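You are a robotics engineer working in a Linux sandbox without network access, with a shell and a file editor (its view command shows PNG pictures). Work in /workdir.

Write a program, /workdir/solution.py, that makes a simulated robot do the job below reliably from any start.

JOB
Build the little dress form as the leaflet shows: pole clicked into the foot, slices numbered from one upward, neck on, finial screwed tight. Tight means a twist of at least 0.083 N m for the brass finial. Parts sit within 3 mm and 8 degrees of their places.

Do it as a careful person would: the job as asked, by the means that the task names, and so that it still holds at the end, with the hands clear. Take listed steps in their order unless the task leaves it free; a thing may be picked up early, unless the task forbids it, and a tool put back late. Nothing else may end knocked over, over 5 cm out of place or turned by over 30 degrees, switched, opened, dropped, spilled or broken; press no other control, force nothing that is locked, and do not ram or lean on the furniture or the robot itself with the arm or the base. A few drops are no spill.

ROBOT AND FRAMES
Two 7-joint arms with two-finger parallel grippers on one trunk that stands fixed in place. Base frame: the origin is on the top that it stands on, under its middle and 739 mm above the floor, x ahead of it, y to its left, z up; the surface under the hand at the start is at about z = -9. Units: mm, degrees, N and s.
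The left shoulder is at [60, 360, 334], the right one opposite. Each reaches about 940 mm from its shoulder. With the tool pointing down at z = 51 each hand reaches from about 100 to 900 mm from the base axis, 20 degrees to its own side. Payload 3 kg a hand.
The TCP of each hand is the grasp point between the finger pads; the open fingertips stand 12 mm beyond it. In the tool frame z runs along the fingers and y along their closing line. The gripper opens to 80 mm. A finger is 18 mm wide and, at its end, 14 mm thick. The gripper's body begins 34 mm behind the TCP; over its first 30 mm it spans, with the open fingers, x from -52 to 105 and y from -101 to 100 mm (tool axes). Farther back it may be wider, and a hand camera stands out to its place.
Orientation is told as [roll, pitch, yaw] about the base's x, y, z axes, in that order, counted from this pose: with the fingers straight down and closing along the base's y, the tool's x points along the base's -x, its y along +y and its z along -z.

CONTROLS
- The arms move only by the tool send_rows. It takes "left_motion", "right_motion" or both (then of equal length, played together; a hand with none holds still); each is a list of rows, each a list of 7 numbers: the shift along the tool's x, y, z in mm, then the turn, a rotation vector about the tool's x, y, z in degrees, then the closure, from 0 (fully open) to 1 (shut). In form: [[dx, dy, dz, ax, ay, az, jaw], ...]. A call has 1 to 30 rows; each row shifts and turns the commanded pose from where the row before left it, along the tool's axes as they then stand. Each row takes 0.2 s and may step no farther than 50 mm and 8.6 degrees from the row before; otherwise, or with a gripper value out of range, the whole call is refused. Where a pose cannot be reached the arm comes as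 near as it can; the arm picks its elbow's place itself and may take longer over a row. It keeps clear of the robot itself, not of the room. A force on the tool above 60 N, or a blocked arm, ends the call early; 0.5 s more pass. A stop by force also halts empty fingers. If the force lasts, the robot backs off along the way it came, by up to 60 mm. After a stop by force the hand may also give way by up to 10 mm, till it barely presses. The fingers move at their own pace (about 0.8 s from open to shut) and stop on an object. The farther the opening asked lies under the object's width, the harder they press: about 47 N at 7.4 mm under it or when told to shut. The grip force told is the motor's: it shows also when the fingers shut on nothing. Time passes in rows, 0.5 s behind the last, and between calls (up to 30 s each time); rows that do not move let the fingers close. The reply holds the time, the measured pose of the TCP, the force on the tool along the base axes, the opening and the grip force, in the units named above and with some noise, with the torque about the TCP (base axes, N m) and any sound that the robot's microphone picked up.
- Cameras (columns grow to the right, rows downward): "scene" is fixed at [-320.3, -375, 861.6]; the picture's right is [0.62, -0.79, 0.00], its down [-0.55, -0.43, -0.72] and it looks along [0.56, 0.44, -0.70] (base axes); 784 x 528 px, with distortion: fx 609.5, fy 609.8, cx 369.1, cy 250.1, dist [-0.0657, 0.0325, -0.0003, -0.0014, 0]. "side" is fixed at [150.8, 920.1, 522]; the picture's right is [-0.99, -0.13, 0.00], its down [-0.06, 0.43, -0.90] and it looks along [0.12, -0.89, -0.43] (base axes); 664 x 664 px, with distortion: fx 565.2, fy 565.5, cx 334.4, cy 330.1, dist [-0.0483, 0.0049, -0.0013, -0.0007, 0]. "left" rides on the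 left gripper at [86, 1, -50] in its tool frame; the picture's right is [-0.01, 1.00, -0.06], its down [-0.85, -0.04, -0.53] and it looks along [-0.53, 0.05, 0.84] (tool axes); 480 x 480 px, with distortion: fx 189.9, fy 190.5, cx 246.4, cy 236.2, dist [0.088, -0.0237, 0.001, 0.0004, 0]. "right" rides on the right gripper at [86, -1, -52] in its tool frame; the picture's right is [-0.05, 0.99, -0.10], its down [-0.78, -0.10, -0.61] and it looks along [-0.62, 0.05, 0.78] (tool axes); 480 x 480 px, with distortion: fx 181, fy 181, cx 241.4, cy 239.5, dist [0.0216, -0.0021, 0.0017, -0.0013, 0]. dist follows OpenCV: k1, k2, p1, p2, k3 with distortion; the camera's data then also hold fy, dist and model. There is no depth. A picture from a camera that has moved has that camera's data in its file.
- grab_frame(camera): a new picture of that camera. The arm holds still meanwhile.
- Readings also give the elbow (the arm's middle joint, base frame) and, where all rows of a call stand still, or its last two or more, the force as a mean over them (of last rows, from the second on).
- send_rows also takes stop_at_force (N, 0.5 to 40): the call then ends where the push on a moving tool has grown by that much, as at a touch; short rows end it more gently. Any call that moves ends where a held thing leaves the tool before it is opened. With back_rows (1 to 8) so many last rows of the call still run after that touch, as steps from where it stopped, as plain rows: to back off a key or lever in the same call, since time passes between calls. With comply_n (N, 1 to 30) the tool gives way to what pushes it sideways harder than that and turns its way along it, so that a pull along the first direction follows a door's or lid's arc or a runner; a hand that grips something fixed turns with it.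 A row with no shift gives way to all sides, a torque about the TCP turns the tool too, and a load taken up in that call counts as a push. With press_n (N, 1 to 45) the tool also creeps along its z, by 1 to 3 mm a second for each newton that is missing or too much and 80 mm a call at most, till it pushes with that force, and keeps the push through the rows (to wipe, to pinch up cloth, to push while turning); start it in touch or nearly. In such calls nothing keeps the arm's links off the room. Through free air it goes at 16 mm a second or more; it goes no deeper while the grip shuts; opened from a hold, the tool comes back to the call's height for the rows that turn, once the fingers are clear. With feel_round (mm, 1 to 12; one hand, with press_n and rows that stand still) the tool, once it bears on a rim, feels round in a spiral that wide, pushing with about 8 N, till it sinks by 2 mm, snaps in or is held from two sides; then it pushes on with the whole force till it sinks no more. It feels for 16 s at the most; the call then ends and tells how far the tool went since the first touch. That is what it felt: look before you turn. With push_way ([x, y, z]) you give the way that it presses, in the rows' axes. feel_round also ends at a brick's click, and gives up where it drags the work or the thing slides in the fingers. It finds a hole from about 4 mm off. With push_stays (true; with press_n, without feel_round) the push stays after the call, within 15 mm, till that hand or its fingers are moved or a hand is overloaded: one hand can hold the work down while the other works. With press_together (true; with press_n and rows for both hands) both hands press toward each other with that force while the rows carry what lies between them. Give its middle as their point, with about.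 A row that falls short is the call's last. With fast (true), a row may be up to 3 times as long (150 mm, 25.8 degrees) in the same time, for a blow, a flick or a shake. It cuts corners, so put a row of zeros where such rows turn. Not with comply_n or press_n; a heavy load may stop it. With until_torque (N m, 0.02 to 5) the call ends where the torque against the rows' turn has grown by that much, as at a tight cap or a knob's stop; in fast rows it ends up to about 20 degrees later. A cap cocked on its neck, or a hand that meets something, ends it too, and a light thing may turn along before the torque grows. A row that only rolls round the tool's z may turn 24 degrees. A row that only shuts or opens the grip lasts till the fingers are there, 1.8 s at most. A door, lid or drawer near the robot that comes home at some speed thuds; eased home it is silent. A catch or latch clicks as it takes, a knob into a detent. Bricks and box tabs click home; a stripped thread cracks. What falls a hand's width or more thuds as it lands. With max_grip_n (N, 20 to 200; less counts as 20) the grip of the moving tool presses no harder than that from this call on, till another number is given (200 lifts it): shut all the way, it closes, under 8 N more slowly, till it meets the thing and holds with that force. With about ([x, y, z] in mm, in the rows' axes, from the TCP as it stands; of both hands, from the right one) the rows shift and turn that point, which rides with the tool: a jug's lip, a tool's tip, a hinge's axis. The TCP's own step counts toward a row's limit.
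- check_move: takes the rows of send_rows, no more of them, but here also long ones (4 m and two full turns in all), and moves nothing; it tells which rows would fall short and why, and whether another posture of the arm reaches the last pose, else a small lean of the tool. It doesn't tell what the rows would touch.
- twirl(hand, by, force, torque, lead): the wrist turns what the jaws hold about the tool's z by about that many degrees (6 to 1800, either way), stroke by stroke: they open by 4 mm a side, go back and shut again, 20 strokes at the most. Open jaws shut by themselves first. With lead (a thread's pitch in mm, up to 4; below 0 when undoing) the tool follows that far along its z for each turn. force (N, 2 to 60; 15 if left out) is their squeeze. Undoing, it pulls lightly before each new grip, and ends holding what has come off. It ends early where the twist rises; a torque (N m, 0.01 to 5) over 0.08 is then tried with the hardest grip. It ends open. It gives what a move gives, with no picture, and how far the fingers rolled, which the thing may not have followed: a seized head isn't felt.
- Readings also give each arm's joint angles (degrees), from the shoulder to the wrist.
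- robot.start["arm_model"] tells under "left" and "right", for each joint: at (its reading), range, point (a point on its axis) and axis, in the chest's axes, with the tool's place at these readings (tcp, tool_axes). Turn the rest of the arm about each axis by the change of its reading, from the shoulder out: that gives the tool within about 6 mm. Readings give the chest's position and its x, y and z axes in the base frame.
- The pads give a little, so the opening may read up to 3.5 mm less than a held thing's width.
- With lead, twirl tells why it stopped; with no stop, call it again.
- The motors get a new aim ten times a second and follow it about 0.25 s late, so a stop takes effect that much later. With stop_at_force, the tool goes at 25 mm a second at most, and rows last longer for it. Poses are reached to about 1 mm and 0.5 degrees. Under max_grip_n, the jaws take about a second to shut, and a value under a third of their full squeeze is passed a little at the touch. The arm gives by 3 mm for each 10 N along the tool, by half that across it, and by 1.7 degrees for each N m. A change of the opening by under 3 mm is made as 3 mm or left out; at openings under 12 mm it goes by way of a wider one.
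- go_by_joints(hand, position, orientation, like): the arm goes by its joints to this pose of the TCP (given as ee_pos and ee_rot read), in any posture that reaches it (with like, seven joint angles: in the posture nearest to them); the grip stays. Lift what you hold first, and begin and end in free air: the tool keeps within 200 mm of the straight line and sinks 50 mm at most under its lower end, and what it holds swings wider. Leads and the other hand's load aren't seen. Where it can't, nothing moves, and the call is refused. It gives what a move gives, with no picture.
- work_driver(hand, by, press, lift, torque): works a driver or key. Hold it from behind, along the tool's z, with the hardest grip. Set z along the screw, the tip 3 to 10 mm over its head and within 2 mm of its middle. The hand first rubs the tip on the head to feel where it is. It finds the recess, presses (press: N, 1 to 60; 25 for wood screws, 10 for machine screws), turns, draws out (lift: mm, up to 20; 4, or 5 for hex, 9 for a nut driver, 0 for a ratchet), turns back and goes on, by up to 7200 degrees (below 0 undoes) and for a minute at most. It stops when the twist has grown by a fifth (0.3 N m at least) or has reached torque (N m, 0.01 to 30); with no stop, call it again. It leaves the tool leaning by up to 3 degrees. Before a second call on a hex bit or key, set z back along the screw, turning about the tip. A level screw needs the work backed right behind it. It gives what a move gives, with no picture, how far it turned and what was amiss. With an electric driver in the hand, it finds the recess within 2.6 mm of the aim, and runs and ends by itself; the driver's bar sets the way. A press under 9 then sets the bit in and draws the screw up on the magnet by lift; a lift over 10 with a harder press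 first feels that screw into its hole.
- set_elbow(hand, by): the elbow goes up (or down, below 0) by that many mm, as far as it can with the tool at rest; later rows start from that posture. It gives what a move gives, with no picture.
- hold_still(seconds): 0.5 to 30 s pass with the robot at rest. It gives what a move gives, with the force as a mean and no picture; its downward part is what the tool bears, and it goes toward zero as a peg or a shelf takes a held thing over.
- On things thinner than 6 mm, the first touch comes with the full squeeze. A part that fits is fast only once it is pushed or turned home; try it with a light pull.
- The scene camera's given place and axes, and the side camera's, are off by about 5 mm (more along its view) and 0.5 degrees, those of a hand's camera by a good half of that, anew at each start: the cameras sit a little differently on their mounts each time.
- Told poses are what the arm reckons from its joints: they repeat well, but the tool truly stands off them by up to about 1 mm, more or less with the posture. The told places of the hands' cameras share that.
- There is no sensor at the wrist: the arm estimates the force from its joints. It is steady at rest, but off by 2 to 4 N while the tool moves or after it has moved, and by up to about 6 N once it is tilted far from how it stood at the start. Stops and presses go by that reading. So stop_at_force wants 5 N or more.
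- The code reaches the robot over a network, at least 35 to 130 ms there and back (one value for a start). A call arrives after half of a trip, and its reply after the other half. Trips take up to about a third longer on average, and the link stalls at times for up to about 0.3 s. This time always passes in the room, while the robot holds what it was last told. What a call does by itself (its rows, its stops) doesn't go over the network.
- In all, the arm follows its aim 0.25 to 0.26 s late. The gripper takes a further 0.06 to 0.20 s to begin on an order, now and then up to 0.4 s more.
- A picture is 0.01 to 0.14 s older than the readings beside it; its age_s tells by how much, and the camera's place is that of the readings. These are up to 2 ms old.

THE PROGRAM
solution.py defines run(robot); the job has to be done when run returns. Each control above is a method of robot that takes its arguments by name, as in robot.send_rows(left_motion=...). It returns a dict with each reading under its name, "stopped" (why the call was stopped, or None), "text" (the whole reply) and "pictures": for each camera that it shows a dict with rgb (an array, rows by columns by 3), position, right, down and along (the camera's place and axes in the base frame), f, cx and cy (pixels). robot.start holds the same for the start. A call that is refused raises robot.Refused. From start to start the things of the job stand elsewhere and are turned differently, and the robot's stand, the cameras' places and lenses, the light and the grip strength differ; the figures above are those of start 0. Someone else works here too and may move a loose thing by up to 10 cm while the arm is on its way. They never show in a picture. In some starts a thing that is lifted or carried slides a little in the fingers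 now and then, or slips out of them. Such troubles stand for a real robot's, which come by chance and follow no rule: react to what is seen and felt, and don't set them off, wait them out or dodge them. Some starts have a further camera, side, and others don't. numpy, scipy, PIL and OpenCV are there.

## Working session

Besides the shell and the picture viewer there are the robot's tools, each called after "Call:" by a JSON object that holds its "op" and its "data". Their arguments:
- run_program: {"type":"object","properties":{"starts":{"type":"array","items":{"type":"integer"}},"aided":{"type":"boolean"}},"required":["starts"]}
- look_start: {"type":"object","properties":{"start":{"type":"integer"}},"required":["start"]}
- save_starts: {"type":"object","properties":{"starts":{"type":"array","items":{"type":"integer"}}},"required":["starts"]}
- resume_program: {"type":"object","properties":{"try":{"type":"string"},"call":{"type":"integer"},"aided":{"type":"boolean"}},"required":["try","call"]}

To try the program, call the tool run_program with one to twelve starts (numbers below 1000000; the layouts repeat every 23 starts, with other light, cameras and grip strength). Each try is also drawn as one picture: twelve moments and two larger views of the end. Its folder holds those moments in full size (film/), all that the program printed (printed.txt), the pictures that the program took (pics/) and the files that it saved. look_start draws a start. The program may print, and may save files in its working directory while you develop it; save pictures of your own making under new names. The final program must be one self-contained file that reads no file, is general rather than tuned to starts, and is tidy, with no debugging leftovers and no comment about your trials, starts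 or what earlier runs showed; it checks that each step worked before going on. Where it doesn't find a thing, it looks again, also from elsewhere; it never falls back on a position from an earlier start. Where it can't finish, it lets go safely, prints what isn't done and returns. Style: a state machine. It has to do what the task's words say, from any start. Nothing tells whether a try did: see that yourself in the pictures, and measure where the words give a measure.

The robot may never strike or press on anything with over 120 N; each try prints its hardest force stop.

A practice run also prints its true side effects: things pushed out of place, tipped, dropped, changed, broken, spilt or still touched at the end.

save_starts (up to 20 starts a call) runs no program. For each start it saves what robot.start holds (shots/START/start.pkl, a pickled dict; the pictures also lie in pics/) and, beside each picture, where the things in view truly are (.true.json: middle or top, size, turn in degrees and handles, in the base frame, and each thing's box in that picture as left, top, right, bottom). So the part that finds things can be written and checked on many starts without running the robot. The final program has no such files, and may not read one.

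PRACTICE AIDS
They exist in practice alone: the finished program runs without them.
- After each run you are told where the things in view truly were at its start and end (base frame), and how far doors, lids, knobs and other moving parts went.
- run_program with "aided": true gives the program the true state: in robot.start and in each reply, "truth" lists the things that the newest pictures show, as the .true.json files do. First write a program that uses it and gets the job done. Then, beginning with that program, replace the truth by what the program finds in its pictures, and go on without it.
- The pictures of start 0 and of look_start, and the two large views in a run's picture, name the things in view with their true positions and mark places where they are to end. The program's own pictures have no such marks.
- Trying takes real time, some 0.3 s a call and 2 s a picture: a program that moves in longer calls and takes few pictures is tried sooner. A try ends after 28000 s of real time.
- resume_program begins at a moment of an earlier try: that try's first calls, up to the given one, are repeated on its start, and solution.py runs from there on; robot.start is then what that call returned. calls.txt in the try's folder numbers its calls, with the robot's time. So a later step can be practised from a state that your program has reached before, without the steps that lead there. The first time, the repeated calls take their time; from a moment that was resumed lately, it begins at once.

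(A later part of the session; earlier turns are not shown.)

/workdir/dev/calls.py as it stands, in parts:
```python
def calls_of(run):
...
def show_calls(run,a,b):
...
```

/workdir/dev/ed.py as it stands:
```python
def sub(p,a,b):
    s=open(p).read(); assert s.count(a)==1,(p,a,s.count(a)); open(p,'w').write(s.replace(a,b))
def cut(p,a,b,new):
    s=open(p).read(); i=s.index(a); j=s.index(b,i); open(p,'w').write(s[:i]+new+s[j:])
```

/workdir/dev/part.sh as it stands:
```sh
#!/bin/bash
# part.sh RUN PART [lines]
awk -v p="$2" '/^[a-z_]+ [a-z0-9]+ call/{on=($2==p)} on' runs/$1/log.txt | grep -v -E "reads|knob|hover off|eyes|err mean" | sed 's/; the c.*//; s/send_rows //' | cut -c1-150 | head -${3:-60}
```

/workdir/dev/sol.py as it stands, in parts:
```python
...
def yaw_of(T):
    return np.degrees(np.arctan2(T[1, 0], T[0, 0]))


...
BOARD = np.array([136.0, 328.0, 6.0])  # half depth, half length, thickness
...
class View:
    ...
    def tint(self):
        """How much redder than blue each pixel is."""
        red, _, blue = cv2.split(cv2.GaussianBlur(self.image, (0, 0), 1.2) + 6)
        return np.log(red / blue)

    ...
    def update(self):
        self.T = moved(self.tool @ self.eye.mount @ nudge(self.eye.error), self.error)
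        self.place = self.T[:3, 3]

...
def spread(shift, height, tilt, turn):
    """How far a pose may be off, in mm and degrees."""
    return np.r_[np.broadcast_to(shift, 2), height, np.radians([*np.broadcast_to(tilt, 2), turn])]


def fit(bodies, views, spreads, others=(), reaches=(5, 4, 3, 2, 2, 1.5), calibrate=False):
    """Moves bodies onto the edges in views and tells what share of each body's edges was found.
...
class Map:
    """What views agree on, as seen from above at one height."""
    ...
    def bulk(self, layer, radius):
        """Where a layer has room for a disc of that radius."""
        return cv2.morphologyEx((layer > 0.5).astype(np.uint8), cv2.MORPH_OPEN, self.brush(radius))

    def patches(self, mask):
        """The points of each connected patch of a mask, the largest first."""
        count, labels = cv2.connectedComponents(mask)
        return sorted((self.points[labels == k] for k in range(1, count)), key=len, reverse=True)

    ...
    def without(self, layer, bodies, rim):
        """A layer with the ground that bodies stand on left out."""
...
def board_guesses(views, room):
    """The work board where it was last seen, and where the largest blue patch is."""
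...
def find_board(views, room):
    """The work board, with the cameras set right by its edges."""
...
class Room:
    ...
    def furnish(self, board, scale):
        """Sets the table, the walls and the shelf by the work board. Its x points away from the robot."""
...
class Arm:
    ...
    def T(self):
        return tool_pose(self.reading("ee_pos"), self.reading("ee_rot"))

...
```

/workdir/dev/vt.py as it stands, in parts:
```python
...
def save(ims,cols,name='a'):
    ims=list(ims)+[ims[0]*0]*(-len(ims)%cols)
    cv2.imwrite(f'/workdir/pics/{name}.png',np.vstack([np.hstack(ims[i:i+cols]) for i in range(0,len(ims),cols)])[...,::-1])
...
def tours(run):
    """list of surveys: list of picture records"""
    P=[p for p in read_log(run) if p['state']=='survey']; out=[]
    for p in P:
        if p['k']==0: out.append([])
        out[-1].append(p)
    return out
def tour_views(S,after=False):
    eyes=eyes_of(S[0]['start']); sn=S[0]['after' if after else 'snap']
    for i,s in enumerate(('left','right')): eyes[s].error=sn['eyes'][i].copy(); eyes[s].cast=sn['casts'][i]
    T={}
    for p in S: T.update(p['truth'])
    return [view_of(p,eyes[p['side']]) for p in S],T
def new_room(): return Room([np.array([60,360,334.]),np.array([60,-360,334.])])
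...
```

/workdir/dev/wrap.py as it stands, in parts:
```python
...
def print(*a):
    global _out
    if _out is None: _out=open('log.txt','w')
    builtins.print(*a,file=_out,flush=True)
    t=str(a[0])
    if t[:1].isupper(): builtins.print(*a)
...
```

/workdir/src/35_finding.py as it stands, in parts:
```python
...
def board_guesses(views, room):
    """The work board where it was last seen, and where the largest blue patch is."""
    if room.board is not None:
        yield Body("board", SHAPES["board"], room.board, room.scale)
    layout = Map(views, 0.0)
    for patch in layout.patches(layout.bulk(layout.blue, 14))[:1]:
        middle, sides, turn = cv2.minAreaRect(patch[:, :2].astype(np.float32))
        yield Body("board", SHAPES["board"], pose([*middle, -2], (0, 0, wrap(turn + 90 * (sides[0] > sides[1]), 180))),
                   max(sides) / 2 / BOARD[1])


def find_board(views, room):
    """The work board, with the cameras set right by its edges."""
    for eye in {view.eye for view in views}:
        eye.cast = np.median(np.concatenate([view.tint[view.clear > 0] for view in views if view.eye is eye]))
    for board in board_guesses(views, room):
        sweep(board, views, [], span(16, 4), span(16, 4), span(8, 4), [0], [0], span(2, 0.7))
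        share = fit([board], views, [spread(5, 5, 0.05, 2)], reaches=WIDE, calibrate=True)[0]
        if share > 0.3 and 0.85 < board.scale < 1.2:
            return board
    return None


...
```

View /workdir/pics/a.png

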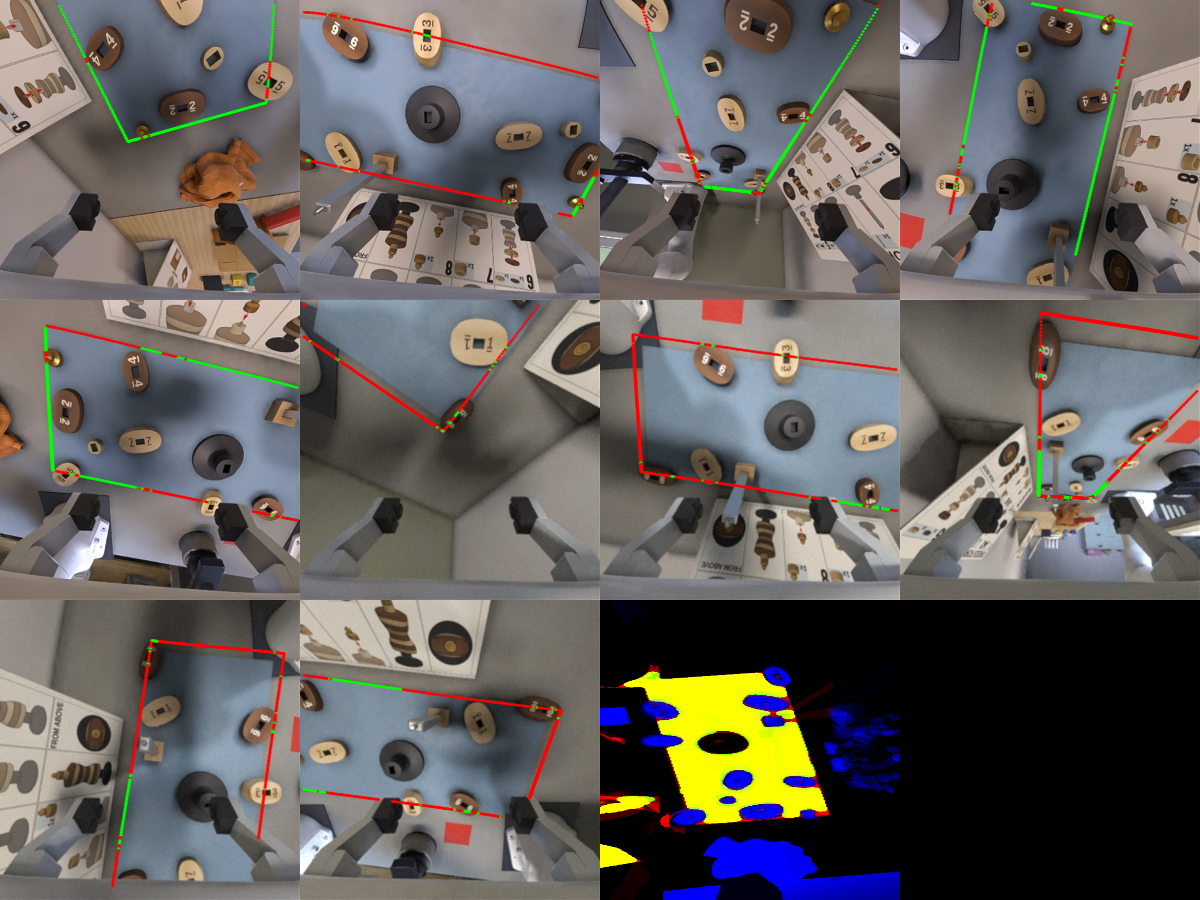

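```bash
cd /workdir && nproc && cat > dev/bstat.py <<'E'
import glob, os
from multiprocessing import Pool
def one(run):
    out=[]
    try: T=tours(run)
    except Exception as e: return out
    for k,S in enumerate(T):
        V,_=tour_views(S); room=new_room()
        if S[0]['snap']['board'] is not None: room.furnish(S[0]['snap']['board'],S[0]['snap']['scale'])
        b=find_board(V,room)
        if b is None: out.append((run,k,None)); continue
        sh=fit([b],V,[spread(.01,.01,.01,.01)],reaches=(1.5,))[0]
        last=T[-1][0]['after']
        out.append((run,k,round(sh,2),round(b.scale-last['scale'],3),(b.T-last['board'])[:3,3].round(1).tolist() if last['board'] is not None else None))
    return out
runs=[os.path.basename(os.path.dirname(f)) for f in sorted(glob.glob('/workdir/runs/0[3-5]*/log.pkl'))]
runs=[r for r in runs if int(r[:3])>=38]
with Pool(4) as p: R=sum(p.map(one,runs),[])
R.sort(key=lambda r:r[2] or 0)
print(len(R))
for r in R[:25]: print(r)
print(np.percentile([r[2] or 0 for r in R],[10,50,90]))
print([r for r in R if r[2] and abs(r[3])>.008])
E
./py < dev/bstat.py
```

```text
2
187
('059_start1071', 0, np.float64(0.39), np.float64(0.043), [-7.1, -4.7, -6.9])
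('059_start1068', 0, np.float64(0.58), np.float64(0.023), [-2.2, -5.1, -2.6])
('053_start1045', 0, np.float64(0.6), np.float64(0.005), [-1.3, 0.5, -2.7])
('059_start1071', 1, np.float64(0.6), np.float64(0.013), [-1.4, -2.5, -1.5])
('040_start22', 0, np.float64(0.74), np.float64(0.0), [0.1, 0.2, 0.1])
('051_start1027', 0, np.float64(0.74), np.float64(0.0), [0.0, -0.3, 1.0])
('039_start15', 0, np.float64(0.75), np.float64(0.0), [0.1, 0.0, -0.0])
('039_start6', 0, np.float64(0.75), np.float64(0.001), [0.3, 0.5, -0.2])
('042_start50', 0, np.float64(0.75), np.float64(0.001), [0.2, -0.3, 0.5])
('051_start1034', 0, np.float64(0.75), np.float64(-0.001), [-0.1, 0.1, 0.3])
('059_start1064', 0, np.float64(0.76), np.float64(-0.0), [-0.0, 0.1, 0.4])
('059_start1070', 0, np.float64(0.76), np.float64(0.001), [-0.0, -0.5, 0.3])
('039_start6', 3, np.float64(0.77), np.float64(0.0), [0.2, 0.6, -0.2])
('051_start1030', 0, np.float64(0.77), np.float64(0.001), [0.1, 0.2, -0.8])
('051_start1035', 0, np.float64(0.77), np.float64(0.0), [-0.0, -0.1, 0.4])
('039_start6', 1, np.float64(0.78), np.float64(0.0), [0.2, 0.3, -0.8])
('044_start1016', 0, np.float64(0.78), np.float64(-0.0), [-0.0, 0.2, 0.8])
('059_start1070', 1, np.float64(0.78), np.float64(-0.001), [-0.0, -0.0, 0.3])
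('039_start0', 1, np.float64(0.79), np.float64(0.0), [-0.1, 0.7, 0.8])
('039_start15', 1, np.float64(0.79), np.float64(0.001), [0.1, 0.2, -0.4])
('039_start15', 2, np.float64(0.79), np.float64(0.001), [0.0, 0.1, -0.0])
('039_start6', 2, np.float64(0.79), np.float64(0.0), [0.2, 0.5, 0.2])
('051_start1030', 1, np.float64(0.79), np.float64(-0.0), [0.0, 0.2, -0.2])
('038_start12', 0, np.float64(0.8), np.float64(0.003), [-0.1, -0.7, -0.6])
('039_start6', 4, np.float64(0.8), np.float64(-0.0), [0.1, 0.6, 0.0])
[0.79 0.87 0.95]
[('059_start1071', 0, np.float64(0.39), np.float64(0.043), [-7.1, -4.7, -6.9]), ('059_start1068', 0, np.float64(0.58), np.float64(0.023), [-2.2, -5.1, -2.6]), ('059_start1071', 1, np.float64(0.6), np.float64(0.013), [-1.4, -2.5, -1.5])]
```

```bash
cd /workdir && ./py <<'E'
ims=[]
for run,k in (('059_start1071',0),('059_start1068',0),('053_start1045',0),('040_start22',0)):
    S=tours(run)[k]
    V,_=tour_views(S); room=new_room()
    for eye in {v.eye for v in V}: eye.cast=np.median(np.concatenate([v.tint[v.clear>0] for v in V if v.eye is eye]))
    L=Map(V,0.)
    b=list(board_guesses(V,room))[0]; print(b.T[:3,3],yaw_of(b.T),b.scale)
    last=tours(run)[-1][0]['after']; print(' true',last['board'][:3,3],yaw_of(last['board']),last['scale'])
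    blue=L.without(L.blue,room.stand,10)
    patch=L.patches(L.bulk(blue,14))[0]
    m,s,t=cv2.minAreaRect(patch[:,:2].astype('f4')); print(' new',m,max(s)/2/BOARD[1],min(s)/2/BOARD[0],t)
    ims.append(cv2.resize((np.dstack([L.blue,L.bulk(blue,14),L.warm])*255).astype('u1'),(252,576)))
save(ims,4)
E
```

```text
[310.18   7.48  -2.  ] -12.761924743652344 1.1403997467785347
 true [315.09  27.79   2.54] -8.83738195794817 1.0634781569719733
 new (313.8511047363281, 29.40753173828125) 1.0703110113376524 1.0866221259622013 81.25383758544922
[295.2   -3.23  -2.  ] -11.093719482421877 1.0402405901653011
 true [320.36   0.36  -0.94] -10.812268548890996 1.008268908520304
 new (320.5141296386719, 0.693878173828125) 1.0130946461747332 1.016538844389074 79.19561004638672
[293.64  -2.02  -2.  ] -10.64061737060547 1.0219844725073837
 true [321.72   0.44  -1.39] -10.850757255124682 1.008681445979536
 new (320.3109130859375, -2.6190185546875) 1.0087730593797637 1.0192659041460823 79.35938262939453
[370.     9.38  -2.  ] 1.3478872776031494 1.027602963331269
 true [370.7    9.01   4.88] 1.3629479526683776 1.0233539690208613
 new (369.9998474121094, 9.38232421875) 1.027602963331269 1.0445855084587545 1.3478872776031494
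```

View /workdir/pics/a.png

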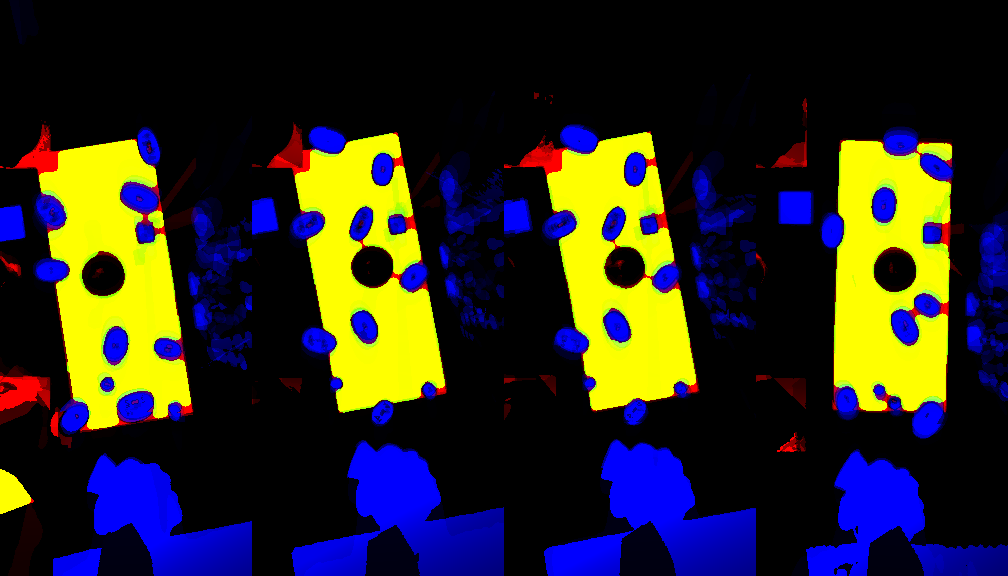

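```bash
cd /workdir && python3 - <<'E'
exec(open('dev/ed.py').read())
sub('src/35_finding.py',"layout.patches(layout.bulk(layout.blue, 14))[:1]","layout.patches(layout.bulk(layout.without(layout.blue, room.stand, 10), 14))[:1]")
sub('src/35_finding.py',"""        if share > 0.3 and 0.85 < board.scale < 1.2:
            return board
    return None
""","""        if share > 0.5 and 0.85 < board.scale < 1.2:
            return board
        for view in views:
            view.eye.error[:] = view.error[:] = 0
            view.update()
    return None
""")
E
./py < dev/bstat.py | cut -c1-150 | head -8;  cat src/55_grips.py
```

```text
187
('059_start1071', 1, np.float64(0.6), np.float64(0.013), [-1.4, -2.5, -1.5])
('059_start1068', 0, np.float64(0.71), np.float64(-0.0), [0.2, -0.2, 0.4])
('040_start22', 0, np.float64(0.74), np.float64(0.0), [0.1, 0.2, 0.1])
('051_start1027', 0, np.float64(0.74), np.float64(0.0), [0.0, -0.3, 1.0])
('039_start15', 0, np.float64(0.75), np.float64(0.0), [0.1, 0.0, -0.0])
('039_start6', 0, np.float64(0.75), np.float64(0.001), [0.3, 0.5, -0.2])
('042_start50', 0, np.float64(0.75), np.float64(0.001), [0.2, -0.3, 0.5])
# ---------------------------------------------------------------- choosing grips

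class Hold(Enum):
    SIDES = auto()  # across the part
    SNUG = auto()   # across it, with the fingers barely open because there is little room beside it
    LOW = auto()    # across a slice's bottom edge, which needs room under it
    WALL = auto()   # with one fingertip's corner in a slice's hole and the other on its end


def taper(name):
    """By how much a slice narrows toward its top, at each side."""
    return SEAMS[name - 1][1] - SEAMS[name][1] if name in SLICES else 0


def cross_grips(name, low):
    if name in SLICES:
        height, skews, shifts = (2.7, span(10, 10), span(21, 3)) if low else (7.5, span(30, 10), span(12, 12))
        ways = [((shift, 0, height), side + skew, abs(skew) / 2 + abs(shift) / 3)
                for side, skew, shift in product((0, 180), skews, shifts)]
    elif name == "pole":
        ways = [((0, 0, 136 - lower), turn, turn % 180 / 15 + lower / 9)
                for turn in range(0, 360, 90) for lower in range(0, 97, 12)]
    else:
        ways = [((0, 0, 7.5), turn, 0) for turn in range(0, 360, 15)]
    for (point, turn, cost), pitch in product(ways, span(162, 9)):
        pads = tool_pose(point, (0, 0, turn)) @ pose(angles=(0, pitch, 0))
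        cost += np.interp(pitch, [-162, -135, -60, 0, 60, 153, 162], [140, 90, 24, 0, 10, 70, 100])
        yield pads, 2 * np.abs((SHAPES[name].outline - point) @ pads[:3, 1]).max(), cost


def wall_grips(name):
    narrowing = SEAMS[name][0] < SEAMS[name - 1][0]
    for flip, end, side, pitch in product((0, 180), (0, 180), (90, -90), np.outer((1, -1), np.arange(18, 46, 4.5)).flat):
        roll = 12 if narrowing != bool(flip) else 7
        width = (SHAPES[name].outline[:, 0].max() - HOLE[0]) / np.cos(np.radians(roll))
        rim = pose(SLICE_HEIGHT / 2 * UP, (flip, 0, end)) @ pose((HOLE[0], 0, SLICE_HEIGHT / 2), (0, roll, 0))
        corner = tool_pose((width / 2, 0, -2.5), (0, 0, side)) @ pose((-3.2 / np.tan(np.radians(2 * pitch)), 0, 0), (0, pitch, 0))
        yield rim @ corner @ pose((9 * np.sign(pitch), 0, -6)), width, abs(pitch - 27) / 9


@cache
def grips(name, hold):
    """Ways to hold a part: the pads' poses in its frame, its widths between them, and how awkward each way is."""
    ways = wall_grips(name) if hold is Hold.WALL else cross_grips(name, hold is Hold.LOW)
    return [np.array(column) for column in zip(*ways)]


def finger_dip(room, tools, opening, rim=3.0):
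    """How far the fingers at each tool pose would come below a hair's breadth over the floor."""
    fingers = np.vstack([finger_balls(opening), finger_balls(opening - 14)])
    middles = apply_each(tools, fingers[:, :3])
    return (room.floor(middles, rim) + 1.3 + fingers[:, 3] - middles[..., 2]).max(1).clip(min=0)


def reaches_under(body, tools):
    """Whether at each tool pose both fingertips come lower than a slice's underside, near its middle."""
    tips = body.local(apply_each(tools, corners(span(9, 3), [-body.breadth / 2, body.breadth / 2], [12])))
    return ((tips[..., 2] < -2) & (np.abs(tips[..., 0]) < 13)).reshape(len(tools), -1, 2).any(1).all(1)


def way_out(tool):
    """The tool's poses from a grip up to free air."""
    lifted = moved(tool, (0, 0, 32))
    return [tool, lifted, lifted @ pose((0, 0, -30))]


class Grip(NamedTuple):
    arm: Arm
    hold: Hold
    pads: np.ndarray  # in the part's frame
    opening: float
    q: np.ndarray  # the posture in free air over the part

    def tool(self, body):
        tool = body.T @ self.pads @ PAD
        return moved(tool, (0, 0, finger_dip(self.arm.room, tool[None], self.opening)[0]))


def mount_ways(arm, form, held):
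    """For each way round that a held part fits the form: the tool's poses to look from, at the entry, and at depth."""
    entry = SOCKET if held.name == "pole" else TIP
    depth = 3 if held.name == "finial" else min(26 + held.T[2, 3] - tilt_of(held.T) / 4,
                                                 (entry - SEATS[held.name] - 1) * form.scale)
    aside = held.shape.outline[:, 0].max() + 24
    ways = []
    for turn in range(0, 360, 30 if held.name == "finial" else 180):
        tool = form.T @ pose((0, 0, entry * form.scale), (0, 0, turn)) @ inv(held.T)
        back = tool[:3, :3] @ arm.eye.mount[:3, 3] * [-1, -1, 0]
        ways.append([moved(tool, aside * back / norm(back) + [0, 0, 14]), tool, moved(tool, (0, 0, -depth))])
    return ways


def strain(gaps, costs):
    """What it costs to take ways with these clearances."""
    return np.where(gaps > 3, costs + np.maximum(8 - gaps, 0) / 2, np.inf)


def mount_costs(arm, form, loads, opening):
    """How awkward it is to put a part on the form, for each way that the hand may hold it."""
    fitting = [can_mount(held) for held in loads]
    if not any(fitting):
        return np.inf
    ways = np.array([mount_ways(arm, form, held) for held in loads])
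    _, gaps, costs = arm.postures(ways.reshape(-1, 3, 4, 4), opening=opening, other_q=arm.other.park_q)
    return np.where(fitting, strain(gaps, costs).reshape(len(loads), -1).min(1), np.inf)


def by_wall(held):
    return held.name in SLICES and abs(held.T[1, 0]) > 0.85


def can_mount(held):
    """A slice's hole must be free, and the finial has to be turned, so it must lie along the tool."""
    return not by_wall(held) and held.T[2, 2] < -np.cos(np.radians(4 if held.name == "finial" else 75))


def choose_grip(arms, room, body, hold, shunned=()):
    """The handiest grip on a part, if possible one with which it can go straight onto the form; None if there is none."""
    pads, widths, costs = grips(body.name, hold)
    skip = [body.name] if hold is Hold.WALL else []
    pads = pads.copy()
    pads[:, :3, 3] *= body.scale
    widths = widths * body.scale
    openings = widths.round(1) + 5 if hold in (Hold.WALL, Hold.SNUG) else np.minimum(np.ceil(widths / 4 + 3) * 4, 80)
    tools = body.T @ pads @ PAD
    slants = np.degrees(np.arccos(-tools[:, 2, 2].clip(-1, 1)))
    costs = costs + slants / 12 + sum(8 * (np.abs(pads - grip.pads)[:, :3, :3].max((1, 2)) < 0.3) for grip in shunned)
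    if hold is Hold.WALL:
        costs += 3 * (room.floor(tools[:, :3, 3]) < body.T[2, 3] - 3)  # an end that overhangs may tip away
    usable = (slants < 50) & (np.abs(tools[:, 2, 1]) < 0.4) & (widths < 74)
    batches = []
    for opening in np.unique(openings[usable]):
        which = np.flatnonzero(usable & (openings == opening))
        dips = finger_dip(room, tools[which], opening, rim=5.5 if hold is Hold.LOW else 3)
        tools[which, 2, 3] += dips
        costs[which] += dips ** 2 / 3
        deep = reaches_under(body, tools[which]) if hold is Hold.LOW else dips < (1 if skip else 6.5)
        for arm in arms:
            clear = which[deep & (arm.hand_gaps(tools[which], opening, skip) > 3)]
            clear = clear[np.argsort(costs[clear])]
            batches += [(costs[clear[k]] + arm.reluctance(body), arm, opening, clear[k:k + 16]) for k in range(0, len(clear), 16)]
    best, least = None, np.inf
    for bound, arm, opening, which in sorted(batches, key=lambda batch: batch[0]):
        if bound > least - 2:
            break
        q, gaps, swivels = arm.postures([way_out(tool) for tool in tools[which]], opening=opening, skip=skip,
                                        other_q=arm.other.park_q)
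        totals = arm.reluctance(body) + costs[which] + strain(gaps, swivels)
        fair = totals < least
        if fair.any():
            loads = [body.at(inv(tool) @ body.T) for tool in tools[which[fair]]]
            totals[fair] += np.minimum(mount_costs(arm, room.things["form"], loads, opening), 20)
            k = totals.argmin()
            if totals[k] < least:
                best, least = Grip(arm, hold, pads[which[k]], opening, q[k, -1]), totals[k]
    return best


def cheapest(arm, ways, costs, opening):
    """Of ways that are each worth a cost, the best that an arm can take: its cost, its number and its last posture."""
    order, best = np.argsort(costs), (np.inf, None, None)
    order = order[arm.hand_gaps(np.array(ways)[order, 0], opening) > 3]
    for which in np.split(order, range(24, len(order), 24)):
        if not len(which) or costs[which[0]] > best[0] - 2:
            break
        q, gaps, swivels = arm.postures([ways[k] for k in which], opening=opening)
        totals = np.take(costs, which) + strain(gaps, swivels)
        if totals.min() < best[0]:
            best = totals.min(), which[totals.argmin()], q[totals.argmin(), -1]
    return best


def resting_places(arm, room, ledge):
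    """Poses with room around them for the hand's load, each with a cost. On a ledge, half of a slice overhangs the board."""
    if arm.held.name == "pole":
        return [(room.things["holder"].T @ pose(4 * UP, (0, 0, turn)), 0) for turn in (0, 180)]
    if ledge:
        depth, length = BOARD[:2] * room.scale - 5
        places = [pose(spot) for spot in corners([depth, -depth], span(length - 30, 30), [0])]
        places += [pose(spot, (0, 0, 90)) for spot in corners(span(depth - 25, 20), [length, -length], [0])]
    else:
        places = [pose(spot) for spot in corners(span(80, 40), span(270, 45), [0])]
    places = room.board @ places
    spots = places[:, :3, 3]
    space = np.min([body.gap(spots + 8 * UP) for body in room.things.values()], 0)
    cramp = np.maximum(130 - room.gaps(spots[:, None] + 140 * UP, np.zeros(1)), 0)
    cramp += 3 * np.maximum(75 - space, 0) + norm(spots - arm.T[:3, 3], axis=1) / 5 + 1000 * (space < 48)
    handy = (k for k in np.argsort(cramp)
             if choose_grip((arm, arm.other), room, arm.held.at(places[k]), Hold.LOW if ledge else Hold.SIDES))
    return [(places[k] @ pose(angles=(0, 0, turn)), cramp[k] / 10)
            for k in islice(handy, 8) for turn in range(0, 360, 180 if ledge else 45)]


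def choose_rest(arm, room, ledge):
    """Where the hand can lay its load down as upright as may be: the tool's pose, and a posture over it.

    A part that is held the wrong way up is let go on its edge, leaning so that it topples onto its underside.
    Failing that, it is laid down as it hangs under the hand.
    """
    held, opening = arm.held, arm.release
    slant = np.degrees(np.arccos(-held.T[2, 2].clip(-1, 1)))
    leans = [lean for lean in (0, 15, 28, 38, 48, 60, 70) if lean <= slant] + [slant] * int(slant > 70)
    tools, costs = [], []
    for (place, cost), lean in product(resting_places(arm, room, ledge), leans[:1] if held.name == "pole" else leans):
        axis = np.cross(UP, (place @ inv(held.T))[:3, 2])
        body = held.at(place.copy())
        body.T[:3, :3] = Rotation.from_rotvec(lean * axis / max(norm(axis), 1e-9), degrees=True).as_matrix() @ place[:3, :3]
        tool = moved(body.T, (place[2, 3] - body.outline[:, 2].min()) * UP) @ inv(held.T)
        for drop in (0, 8, 16, 26, 38, 52, 70) if tilt_of(tool) > 40 else (0,):
            tools.append(moved(tool, drop * UP))
            costs.append(cost + lean / 2 + 50 * (lean > 70) + drop / 2 + np.degrees(norm(between(arm.T, tool)[3:])) / 60)
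    tools = [moved(tool, dip * UP) for tool, dip in zip(tools, finger_dip(room, np.array(tools), opening))]
    _, k, q = cheapest(arm, [way_out(tool) for tool in tools], costs, opening)
    if k is None and ledge:
        return choose_rest(arm, room, False)
    if k is None:
        raise Trouble(f"no place to lay {title(held.name)} down")
    return tools[k], q


def title(name):
    return f"slice {name}" if name in SLICES else f"the {name}"
```

```bash
cd /workdir && dev/part.sh 059_start1062 neck 70; echo; dev/part.sh 059_start1070 neck 40; echo; dev/part.sh 059_start1070 5 30; echo; dev/part.sh 059_start1067 neck 40
```

```text
fetch neck call 231 pic 57 t 361.7
   recognise neck 0.97
   load 1 0.92 [ -2.11   0.35 -12.13]
   held right [ -2.11   0.35 -12.13] [  -0.5   -1.  -150.4] w 27.6 tool [288.5 295.8  76.7] [   0.     0.4 -169.1]
line_up neck call 241 pic 59 t 374.9
   held right [ -2.11   0.35 -12.13] [  -0.5   -1.  -150.4] w 27.6 tool [288.5 295.8  76.7] [   0.     0.4 -169.1]
set_down neck call 241 pic 59 t 374.9
   recognise neck 0.99
fetch neck call 248 pic 60 t 386.9
   recognise neck 0.89
   load 1 0.78 [ -1.52   0.4  -11.58]
   held right [ -1.52   0.4  -11.58] [0.1 1.8 0.4] w 27.6 tool [344.  268.5  76.3] [ 0.1 -0.7 41.5]
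line_up neck call 258 pic 62 t 402.0
   load 1 0.76 [ -1.32   0.4  -11.79]
   form 0.63 tip 0.68 [-0.22  0.18  0.18]
   held right [ -1.32   0.4  -11.79] [ 0.6  1.6 12.7] w 27.6 tool [334.4   4.3 227.1] [ -0.3  -1.8 -12. ]
lower neck call 261 pic 63 t 405.8
   ! 263 ['stopped in row 8 (right hand): the force on the tool changed by as much as was asked; the ']
   lowered 11.1 [0. 0.] off [-0.07 -0.02]
   ! 266 ['stopped in row 3 (right hand): the force on the tool changed by as much as was asked; the ']
   lowered 11.2 [0. 0.] off [-0.17  0.09]
   ! 269 ['stopped in row 3 (right hand): the force on the tool changed by as much as was asked; the ']
   lowered 9.6 [1.21 0.7 ] off [1.25 0.98]
   ! 272 ['stopped in row 3 (right hand): the force on the tool changed by as much as was asked; the ']
   lowered 11.6 [-0.29  1.37] off [-0.25  1.18]
   lowered 26.4 [-1.39  0.15] off [-1.25 -0.02]
inspect neck call 277 pic 63 t 421.6
   mounted neck 0.28 [ 0.18 -0.12  4.24]
INSPECT: the neck is not to be seen in its place
recover neck call 280 pic 64 t 424.1
survey neck call 283 pic 64 t 428.5
   guess neck [249.95 323.89  10.53] [0.39, 0.44]
   guess finial [246.18 324.24  13.21] [0.87, 0.45]
   guess neck [  81.87 -197.98    1.33] [0.21, 0.17]
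   guess neck [  90.99 -139.4     4.62] [0.21, 0.31]
   guess neck [ 134.93 -197.62   -0.17] [0.2, 0.32]
   guess neck [ 134.74 -142.91    4.42] [0.17, 0.32]
   mounted neck 0.81 [-1.    0.02 -0.35]

fetch neck call 264 pic 60 t 421.3
   recognise neck 0.96
   load 1 0.97 [ -1.15  -0.04 -12.97]
   held right [ -1.15  -0.04 -12.97] [  0.2  -1.3 179.8] w 28.7 tool [363.8 247.9  71.6] [   0.2    0.2 -125.4]
line_up neck call 274 pic 62 t 437.0
   load 1 0.71 [ -0.56   0.04 -13.47]
   load 2 0.69 [ -0.58   0.04 -13.46]
   load 3 0.67 [ -0.56   0.04 -13.47]
   form 0.56 tip 0.55 [0.19 0.14 0.15]
   held right [ -0.56   0.04 -13.47] [  0.9  -1.1 178.6] w 28.7 tool [303.9 -76.8 230.6] [ 1.1 -1.1 77. ]
lower neck call 277 pic 63 t 443.7
   lowered 27.4 [0. 0.] off [-0.57 -0.49]
inspect neck call 279 pic 63 t 447.4
   mounted neck 0.43 [-0.47  0.12  1.97]
INSPECT: the neck is not to be seen in its place
recover neck call 282 pic 64 t 450.0
survey neck call 285 pic 64 t 454.7
   guess neck [195.31  59.21   0.54] [0.42, 0.46]
   guess finial [194.41  59.34  10.55] [0.74, 0.71]
   guess neck [  86.85 -250.76    7.8 ] [0.16, 0.22]
   guess finial [  79.67 -252.32  -10.77] [0.19, 0.27]
   guess neck [  87.94 -204.32    2.  ] [0.18, 0.25]
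   guess finial [  87.85 -215.51   -6.21] [0.18, 0.24]
   mounted neck 0.73 [ 0.36  0.41 -0.36]

fetch 5 call 139 pic 30 t 217.7
   recognise 5 0.01
FETCH: slice 5 is not where it was
recover 5 call 142 pic 31 t 222.0
   recognise 5 0.08
survey 5 call 146 pic 32 t 226.5
   slice 5 [0.85 0.79 0.45]
   slice 7 [0.94 0.85 0.82]
   slice 8 [0.9  0.64 0.46]
   slice 2 [0.79 0.52 0.49]
   slice 6 [0.87 0.75 0.69]
   guess neck [199.59  56.8    9.8 ] [0.4, 0.42]
   guess finial [194.8   59.15  10.62] [0.8, 0.69]
   guess neck [364.27 248.67   4.82] [0.85, 0.68]
fetch 5 call 169 pic 42 t 264.3
   recognise 5 0.91
   ! 175 ['the right forearm leant on something, up to 64 N', 'stopped in row 7 (right hand): the arm was blocked (forearm on something outside)
FETCH: the fingers met something on the way to slice 5
recover 5 call 175 pic 43 t 293.8
   ! 176 hold_still ['the right forearm leant on something, up to 12 N']
   ! 177 ['the right forearm leant on something, up to 10 N']
   recognise 5 0.86
fetch 5 call 179 pic 44 t 298.0
   recognise 5 1.0
   load 1 0.8 [  4.15   0.03 -14.66]
   held right [  4.15   0.03 -14.66] [ -0.1 -27.2   0. ] w 48.4 tool [405.8 -92.5  70.8] [ 0.  27.4 32.2]
line_up 5 call 190 pic 46 t 315.4
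   load 1 0.83 [  4.32   0.05 -14.83]
   form 0.80 tip 0.60 [-0.01  0.33  0.03]
   held right [  4.32   0.05 -14.83] [ -0.1 -27.    0. ] w 48.4 tool [304.2 -74.4 231.7] [ 0.  27.  74.7]

fetch neck call 232 pic 46 t 326.0
   recognise neck 1.0
   load 1 0.89 [ -2.39   0.19 -12.39]
   held right [ -2.39   0.19 -12.39] [ 0.1  1.3 -0.1] w 27.9 tool [451.5 104.7  73.6] [  0.    0.  128.9]
line_up neck call 242 pic 48 t 339.2
   load 1 0.8 [ -2.7    0.46 -12.3 ]
   form 0.73 tip 0.77 [-0.13 -0.15  0.05]
   held right [ -2.7    0.46 -12.3 ] [  0.1   1.5 -14.2] w 27.9 tool [ 381.4 -166.9  225.5] [ -0.2  -1.1 101.1]
lower neck call 245 pic 49 t 343.0
   ! 247 ['stopped in row 7 (right hand): the force on the tool changed by as much as was asked; the ']
   lowered 9.6 [0. 0.] off [-0.02  0.06]
   ! 250 ['stopped in row 3 (right hand): the force on the tool changed by as much as was asked; the ']
   lowered 9.9 [0. 0.] off [-0.06  0.21]
   ! 257 ['stopped in row 4 (right hand): the force on the tool changed by as much as was asked; the ']
   lowered 10.3 [0.8 0. ] off [ 1.21 -0.44]
   ! 262 ['stopped in row 3 (right hand): the force on the tool changed by as much as was asked; the ']
   lowered 9.5 [0.25 0.76] off [-0.11  0.7 ]
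   ! 265 ['stopped in row 3 (right hand): the force on the tool changed by as much as was asked; the ']
   lowered 9.5 [-0.65  0.47] off [-0.22  1.06]
   ! 268 ['stopped in row 4 (right hand): the force on the tool changed by as much as was asked; the ']
   lowered 10.8 [-0.65 -0.47] off [-0.04 -0.54]
   ! 275 ['stopped in row 4 (right hand): the force on the tool changed by as much as was asked; the ']
   lowered 11.2 [ 0.25 -0.76] off [-0.31 -0.72]
LOWER: the neck did not go onto the form
recover neck call 276 pic 49 t 371.1
line_up neck call 278 pic 49 t 373.8
   load 1 0.92 [ -2.88   0.31 -12.18]
   form 0.73 tip 0.77 [-0.12 -0.03  0.06]
   held right [ -2.88   0.31 -12.18] [ -1.2   2.6 -20.8] w 27.9 tool [ 381.6 -167.9  226.1] [  0.4  -2.8 107.7]
lower neck call 281 pic 50 t 376.0
   ! 283 ['stopped in row 7 (right hand): the force on the tool changed by as much as was asked; the ']
   lowered 10.6 [0. 0.] off [-0.03  0.3 ]
   ! 286 ['stopped in row 3 (right hand): the force on the tool changed by as much as was asked; the ']
   lowered 10.9 [0. 0.] off [ 0.28 -0.27]
   ! 293 ['stopped in row 3 (right hand): the force on the tool changed by as much as was asked; the ']
   lowered 9.7 [1.21 0.7 ] off [0.98 1.03]
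   ! 296 ['stopped in row 4 (right hand): the force on the tool changed by as much as was asked; the ']
   lowered 10.6 [-0.29  1.37] off [-0.33  0.7 ]
   ! 299 ['stopped in row 4 (right hand): the force on the tool changed by as much as was asked; the ']
   lowered 10.4 [-1.39  0.15] off [-0.72  0.57]
```

```bash
cd /workdir && grep -c "leant" runs/0[3-5]*/log.txt | grep -v ":0"; cat src/40_kinematics.py; ./py <<'E'
show_calls('059_start1070',168,190)
C=calls_of('059_start1070')
print(C[175][2]['text'])
E
cat dev/state.py
```

```text
runs/059_start1070/log.txt:3
# ---------------------------------------------------------------- arm model

DOWN = np.diag([-1.0, 1.0, -1.0, 1.0])


def tool_pose(position, angles=(0, 0, 0)):
    return pose(position, angles) @ DOWN


def balls(*groups):
    """Rows of x, y, z and radius from pairs of points and their radius."""
    return np.vstack([np.c_[np.atleast_2d(points), np.full(len(np.atleast_2d(points)), radius)]
                      for points, radius in groups])


def finger_balls(opening):
    half = opening / 2
    one = balls((corners([-7, 0, 7], [half + 2, half + 12], [10, 3, -4]), 2),
                (corners([-5, 5], [half + 10], [-12]), 7), (corners([0], [half + 15], [-25]), 12))
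    return np.vstack([one, one * [1, -1, 1, 1]])


def palm_balls(camera):
    return balls((corners([-10, 10], np.linspace(-79, 79, 9), [-56, -82]), 22),
                 (corners([-9, 9], [-91, -70, 70, 91], [-44]), 10),
                 (corners([-36], [0], [-51, -75]), 17), (corners([0], [0], [-115, -140]), 47),
                 (corners([0], [-55, 55], [-125]), 35),
                 (row_of([36, 0, -76], camera, 4), 10), (camera + [5, 0, -6], 19))


HAND_ROUGH = balls((corners([0], [-60, 0, 60], [-70, -120]), 52), (corners([0], [-35, 35], [-15]), 32), ([80, 0, -60], 32))
ROBOT_GAP = 10.0


class Chain:
    """The joints and links of one arm. Joint angles are in degrees, one posture to a row."""

    def __init__(self, model, chest):
        self.rest = np.array(model["at"], float)
        self.low, self.high = np.array(model["range"], float).T
        self.points = apply(chest, np.array(model["point"], float))
        axes = np.array(model["axis"], float) @ chest[:3, :3].T
        self.axes = axes / norm(axes, axis=1)[:, None]
        tool = pose(model["tcp"])
        tool[:3, :3] = Rotation.from_matrix(np.transpose(model["tool_axes"])).as_matrix()
        self.tool = chest @ tool
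        self.shoulder = self.points[0]
        self.sense = np.sign(self.axes[0, 2])
        self.skin = self.link_balls()

    def link_balls(self):
        """Balls that cover each link at the rest posture, from the shoulder to the wrist."""
        shoulder, _, upper, elbow, wrist, _, _ = self.points
        up, across, along, hinge, ahead, inward, out = self.axes * self.sense
        neck = self.tool[:3, 3] - 207 * self.tool[:3, 2]
        return [
            balls((row_of(shoulder - 190 * up, shoulder - 90 * up, 3), 60),
                  (row_of(shoulder - 72 * across, shoulder + 72 * across, 5), 57)),
            balls((row_of(shoulder + 70 * along, upper - 110 * along, 4), 60)),
            balls((upper - 65 * along, 58), (row_of(elbow - 55 * hinge, elbow + 55 * hinge, 3), 57)),
            balls((row_of(wrist - 330 * ahead, wrist - 280 * ahead, 2), 58)),
            balls((row_of(wrist - 230 * ahead, wrist - 185 * ahead + 15 * inward, 2), 56),
                  (row_of(wrist - 140 * ahead + 50 * inward, wrist - 45 * ahead + 85 * inward, 4), 42),
                  (row_of(wrist + 35 * inward, wrist + 75 * inward, 2), 56)),
            balls((row_of(wrist, neck, 3), 53), (neck - 35 * self.tool[:3, 2], 50))]

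    def links(self, q):
        """How each link has moved from the rest posture."""
        T, out = np.eye(4), []
        for point, axis, turn in zip(self.points, self.axes, np.radians(q - self.rest).T):
            step = np.tile(np.eye(4), (len(q), 1, 1))
            step[:, :3, :3] = Rotation.from_rotvec(turn[:, None] * axis).as_matrix()
            step[:, :3, 3] = point - step[:, :3, :3] @ point
            T = T @ step
            out.append(T)
        return np.stack(out, 1)

    def forward(self, q):
        return self.links(q)[:, 6] @ self.tool

    def cover(self, q, hand):
        """The balls of the links and the hand for each posture: their middles, radii and link numbers."""
        links = self.links(q)
        links[:, 6] = links[:, 6] @ self.tool
        groups = [*self.skin, hand]
        middles = [apply_each(links[:, k], group[:, :3]) for k, group in enumerate(groups)]
        numbers = np.concatenate([np.full(len(group), k) for k, group in enumerate(groups)])
        return np.concatenate(middles, 1), np.vstack(groups)[:, 3], numbers

    def solve(self, goals, swivel=0.0):
        """Elbow-up postures for tool poses, and how many degrees each keeps from the joints' limits."""
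        goals = np.asarray(goals)
        out = goals[:, :2, 3] - self.shoulder[:2]
        bearing = np.degrees(np.arctan2(out[:, 1], out[:, 0]))
        yaw = np.degrees(np.arctan2(-goals[:, 0, 1], goals[:, 1, 1]))
        q = np.tile([0.0, 10, 0, 130, 0, 45, 0], (len(goals), 1))
        q[:, 0], q[:, 2], q[:, 6] = self.sense * bearing - swivel, swivel, self.sense * wrap(bearing - yaw)
        free = [0, 1, 3, 4, 5, 6]
        for _ in range(12):
            links = self.links(q)
            tool = links[:, 6] @ self.tool
            turn = Rotation.from_matrix(goals[:, :3, :3] @ tool[:, :3, :3].transpose(0, 2, 1)).as_rotvec()
            miss = np.c_[goals[:, :3, 3] - tool[:, :3, 3], 300 * turn]
            axes = np.einsum("nkij,kj->nki", links[:, :, :3, :3], self.axes)
            points = np.einsum("nkij,kj->nki", links[:, :, :3, :3], self.points) + links[:, :, :3, 3]
            J = np.concatenate([np.cross(axes, tool[:, None, :3, 3] - points), 300 * axes], 2)[:, free]
            step = np.degrees(np.linalg.solve(J @ J.transpose(0, 2, 1) + 30 * np.eye(6), J @ miss[..., None]))[..., 0]
            q[:, free] += step / np.maximum(1, np.abs(step).max(1) / 25)[:, None]
        middle = (self.low[6] + self.high[6]) / 2
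        q[:, 6] = middle + wrap(q[:, 6] - middle)
        spare = np.minimum(q - self.low, self.high - q).min(1)
        return q, np.where(norm(miss, axis=1) < 0.5, spare, -90)


168 survey go_by_ l   [308.7, 98.5, 287.0] [0.2, 19.0, 178.9] F [-0.7, -1.1, 4.0] Tz 0.07 w 79.9   t 264.3
169 survey pic {'camera': 'left'}
170 fetch go_by_ l   [480.0, 350.2, 450.2] [-0.3, 0.0, 0.3] F [-0.8, -1.0, 2.8] Tz -0.01 w 79.9   t 283.9
171 fetch send_r r (3, [0.0, 0.0, 0.0, 0.0, 0.0, 0.0], 0.2) {'max_grip_n': 200} [480.2, -350.0, 449.5] [0.0, 0.0, 0.1] F [1.0, 0.4, 1.2] Tz -0.01 w 64.0   t 285.6
172 fetch go_by_ r   [401.9, -94.8, 72.7] [0.0, -0.2, -147.7] F [1.5, -1.5, 1.4] Tz 0.05 w 64.0   t 290.4
173 fetch pic {'camera': 'right'}
174 fetch send_r r (2, [-0.3, -0.2, 29.9, 0.1, -0.3, 0.1], 0.2)  [401.9, -94.5, 42.0] [0.0, -0.3, -147.7] F [-0.2, 1.2, 1.5] Tz 0.01 w 64.0   t 291.7
175 fetch send_r r (7, [0.2, 0.1, 32.0, -0.0, -0.0, -0.0], 0.2) {'stop_at_force': 7} [405.1, -91.1, 21.9] [0.1, 0.6, -147.5] F [1.3, 0.4, -0.7] Tz 0.02 w 64.0 stopped in row 7 (right hand):  t 293.8
176 recover hold_s r  {'seconds': 1} [405.2, -91.1, 21.8] [0.1, 0.6, -147.5] F [1.2, 0.4, -0.6] Tz 0.02 w 64.0   t 295.4
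177 recover send_r r (3, [0.4, 0.1, -40.0, -0.0, 0.0, -0.0], 0.2)  [404.6, -91.9, 60.4] [0.1, 0.6, -147.5] F [1.1, 0.3, -1.3] Tz 0.01 w 64.0   t 296.6
178 recover send_r r (3, [0.0, 0.0, 0.0, 0.0, 0.0, 0.0], 0.12) {'max_grip_n': 200} [404.7, -91.9, 60.3] [0.1, 0.6, -147.5] F [1.2, 0.3, -1.1] Tz 0.01 w 70.0   t 298.0
179 recover pic {'camera': 'right'}
180 fetch send_r r (3, [0.0, 0.0, 0.0, 0.0, 0.0, 0.0], 0.2) {'max_grip_n': 200} [404.7, -91.9, 60.3] [0.1, 0.6, -147.5] F [1.2, 0.2, -1.2] Tz 0.02 w 64.0   t 300.3
181 fetch go_by_ r   [405.5, -92.2, 120.3] [0.0, 27.4, 32.0] F [1.0, 0.0, -0.1] Tz 0.12 w 64.0   t 305.0
182 fetch go_by_ r   [405.6, -92.7, 69.7] [0.0, 27.5, 32.1] F [0.5, -0.8, 1.5] Tz 0.16 w 64.0   t 306.0
183 fetch pic {'camera': 'right'}
184 fetch send_r r (2, [-0.3, -0.1, 29.9, 0.1, 0.1, -0.1], 0.2)  [393.8, -99.6, 43.3] [0.0, 27.4, 32.1] F [0.1, 0.5, 1.4] Tz 0.14 w 64.0   t 307.2
185 fetch send_r r (7, [-14.7, -0.1, 28.4, 0.0, 0.0, -0.0], 0.2) {'stop_at_force': 7} [394.5, -99.3, 11.7] [0.0, 27.4, 32.1] F [1.7, 0.7, 0.7] Tz 0.12 w 64.0   t 309.3
186 fetch send_r r (3, [0.0, 0.0, 0.0, 0.0, 0.0, 0.0], 0.51) {'max_grip_n': 20} [394.4, -99.3, 11.6] [0.0, 27.4, 32.1] F [1.8, 0.9, 1.2] Tz 0.14 w 49.1   t 311.7
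187 fetch send_r r (3, [0.0, 0.0, 0.0, 0.0, 0.0, 0.0], 0.51) {'max_grip_n': 200} [394.4, -99.3, 11.6] [0.0, 27.4, 32.1] F [1.9, 1.0, 1.1] Tz 0.13 w 48.4   t 312.9
188 fetch send_r r (4, [14.7, 0.1, -28.4, 0.0, 0.0, -0.0], 0.51)  [394.0, -100.5, 43.2] [0.0, 27.4, 32.1] F [0.5, -0.3, 1.9] Tz -0.06 w 48.4   t 314.4
189 fetch send_r r (2, [-0.0, -0.0, -30.0, 0.0, 0.0, -0.0], 0.51)  [405.8, -92.5, 70.8] [0.0, 27.4, 32.2] F [-0.8, 0.3, 0.8] Tz 0.05 w 48.4   t 315.4
190 fetch pic {'camera': 'right'}
clock: 293.8
left_ee_pos: [479.9, 350.1, 450.2]
left_ee_rot: [-0.2, 0.0, 0.1]
left_wrist_force: [-0.3, -1.1, 2.6]
left_wrist_torque: [0.11, -0.11, -0.01]
left_width: 79.9
left_finger_force: 0.1
left_joint angles: [2.9, -25.3, -1.4, 127.1, -0.3, 78.2, 1.9]
left_elbow: [-1.1, 365.0, 655.0]
right_ee_pos: [405.1, -91.1, 21.9]
right_ee_rot: [0.1, 0.6, -147.5]
right_wrist_force: [1.3, 0.4, -0.7]
right_wrist_torque: [-0.07, -0.01, 0.02]
right_width: 64.0
right_finger_force: 0.0
right_joint angles: [22.1, 24.1, 10.9, 145.9, -24.9, 10.7, -156.0]
right_elbow: [241.9, -269.0, 590.1]
right joints allow a turn about the tool's z of: [340.0, -80.0]
the right forearm leant on something, up to 64 N
chest position: [-0.2, -0.1, 333.9]
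chest axes: [[1.0, 0.0, 0.0001], [0.0, 1.0, 0.0], [-0.0001, 0.0, 1.0]]
hardest press of base, trunk or arm so far: 62 N
stops so far: 1
stopped in row 7 (right hand): the arm was blocked (forearm on something outside); the commanded pose is now the measured one
def builder_at(run,call):
    C=calls_of(run); B=Builder(Fake(unpack(C[0][2]))); sn=C[call][3][1]
    for c in C[1:call]:
        if not isinstance(c[2],str) and c[0]!='grab_frame': B.link.readings.update(c[2])
    B.room.furnish(sn['board'],sn['scale']); B.count=sn['count']
    B.room.things={k:thing_of(sn,k) for k in sn['things'] if not isinstance(k,tuple)}
    B.arm=B.arms[sn['arm']=='right']
    if sn['held']: B.arm.held=held_of(sn)
    return B
```

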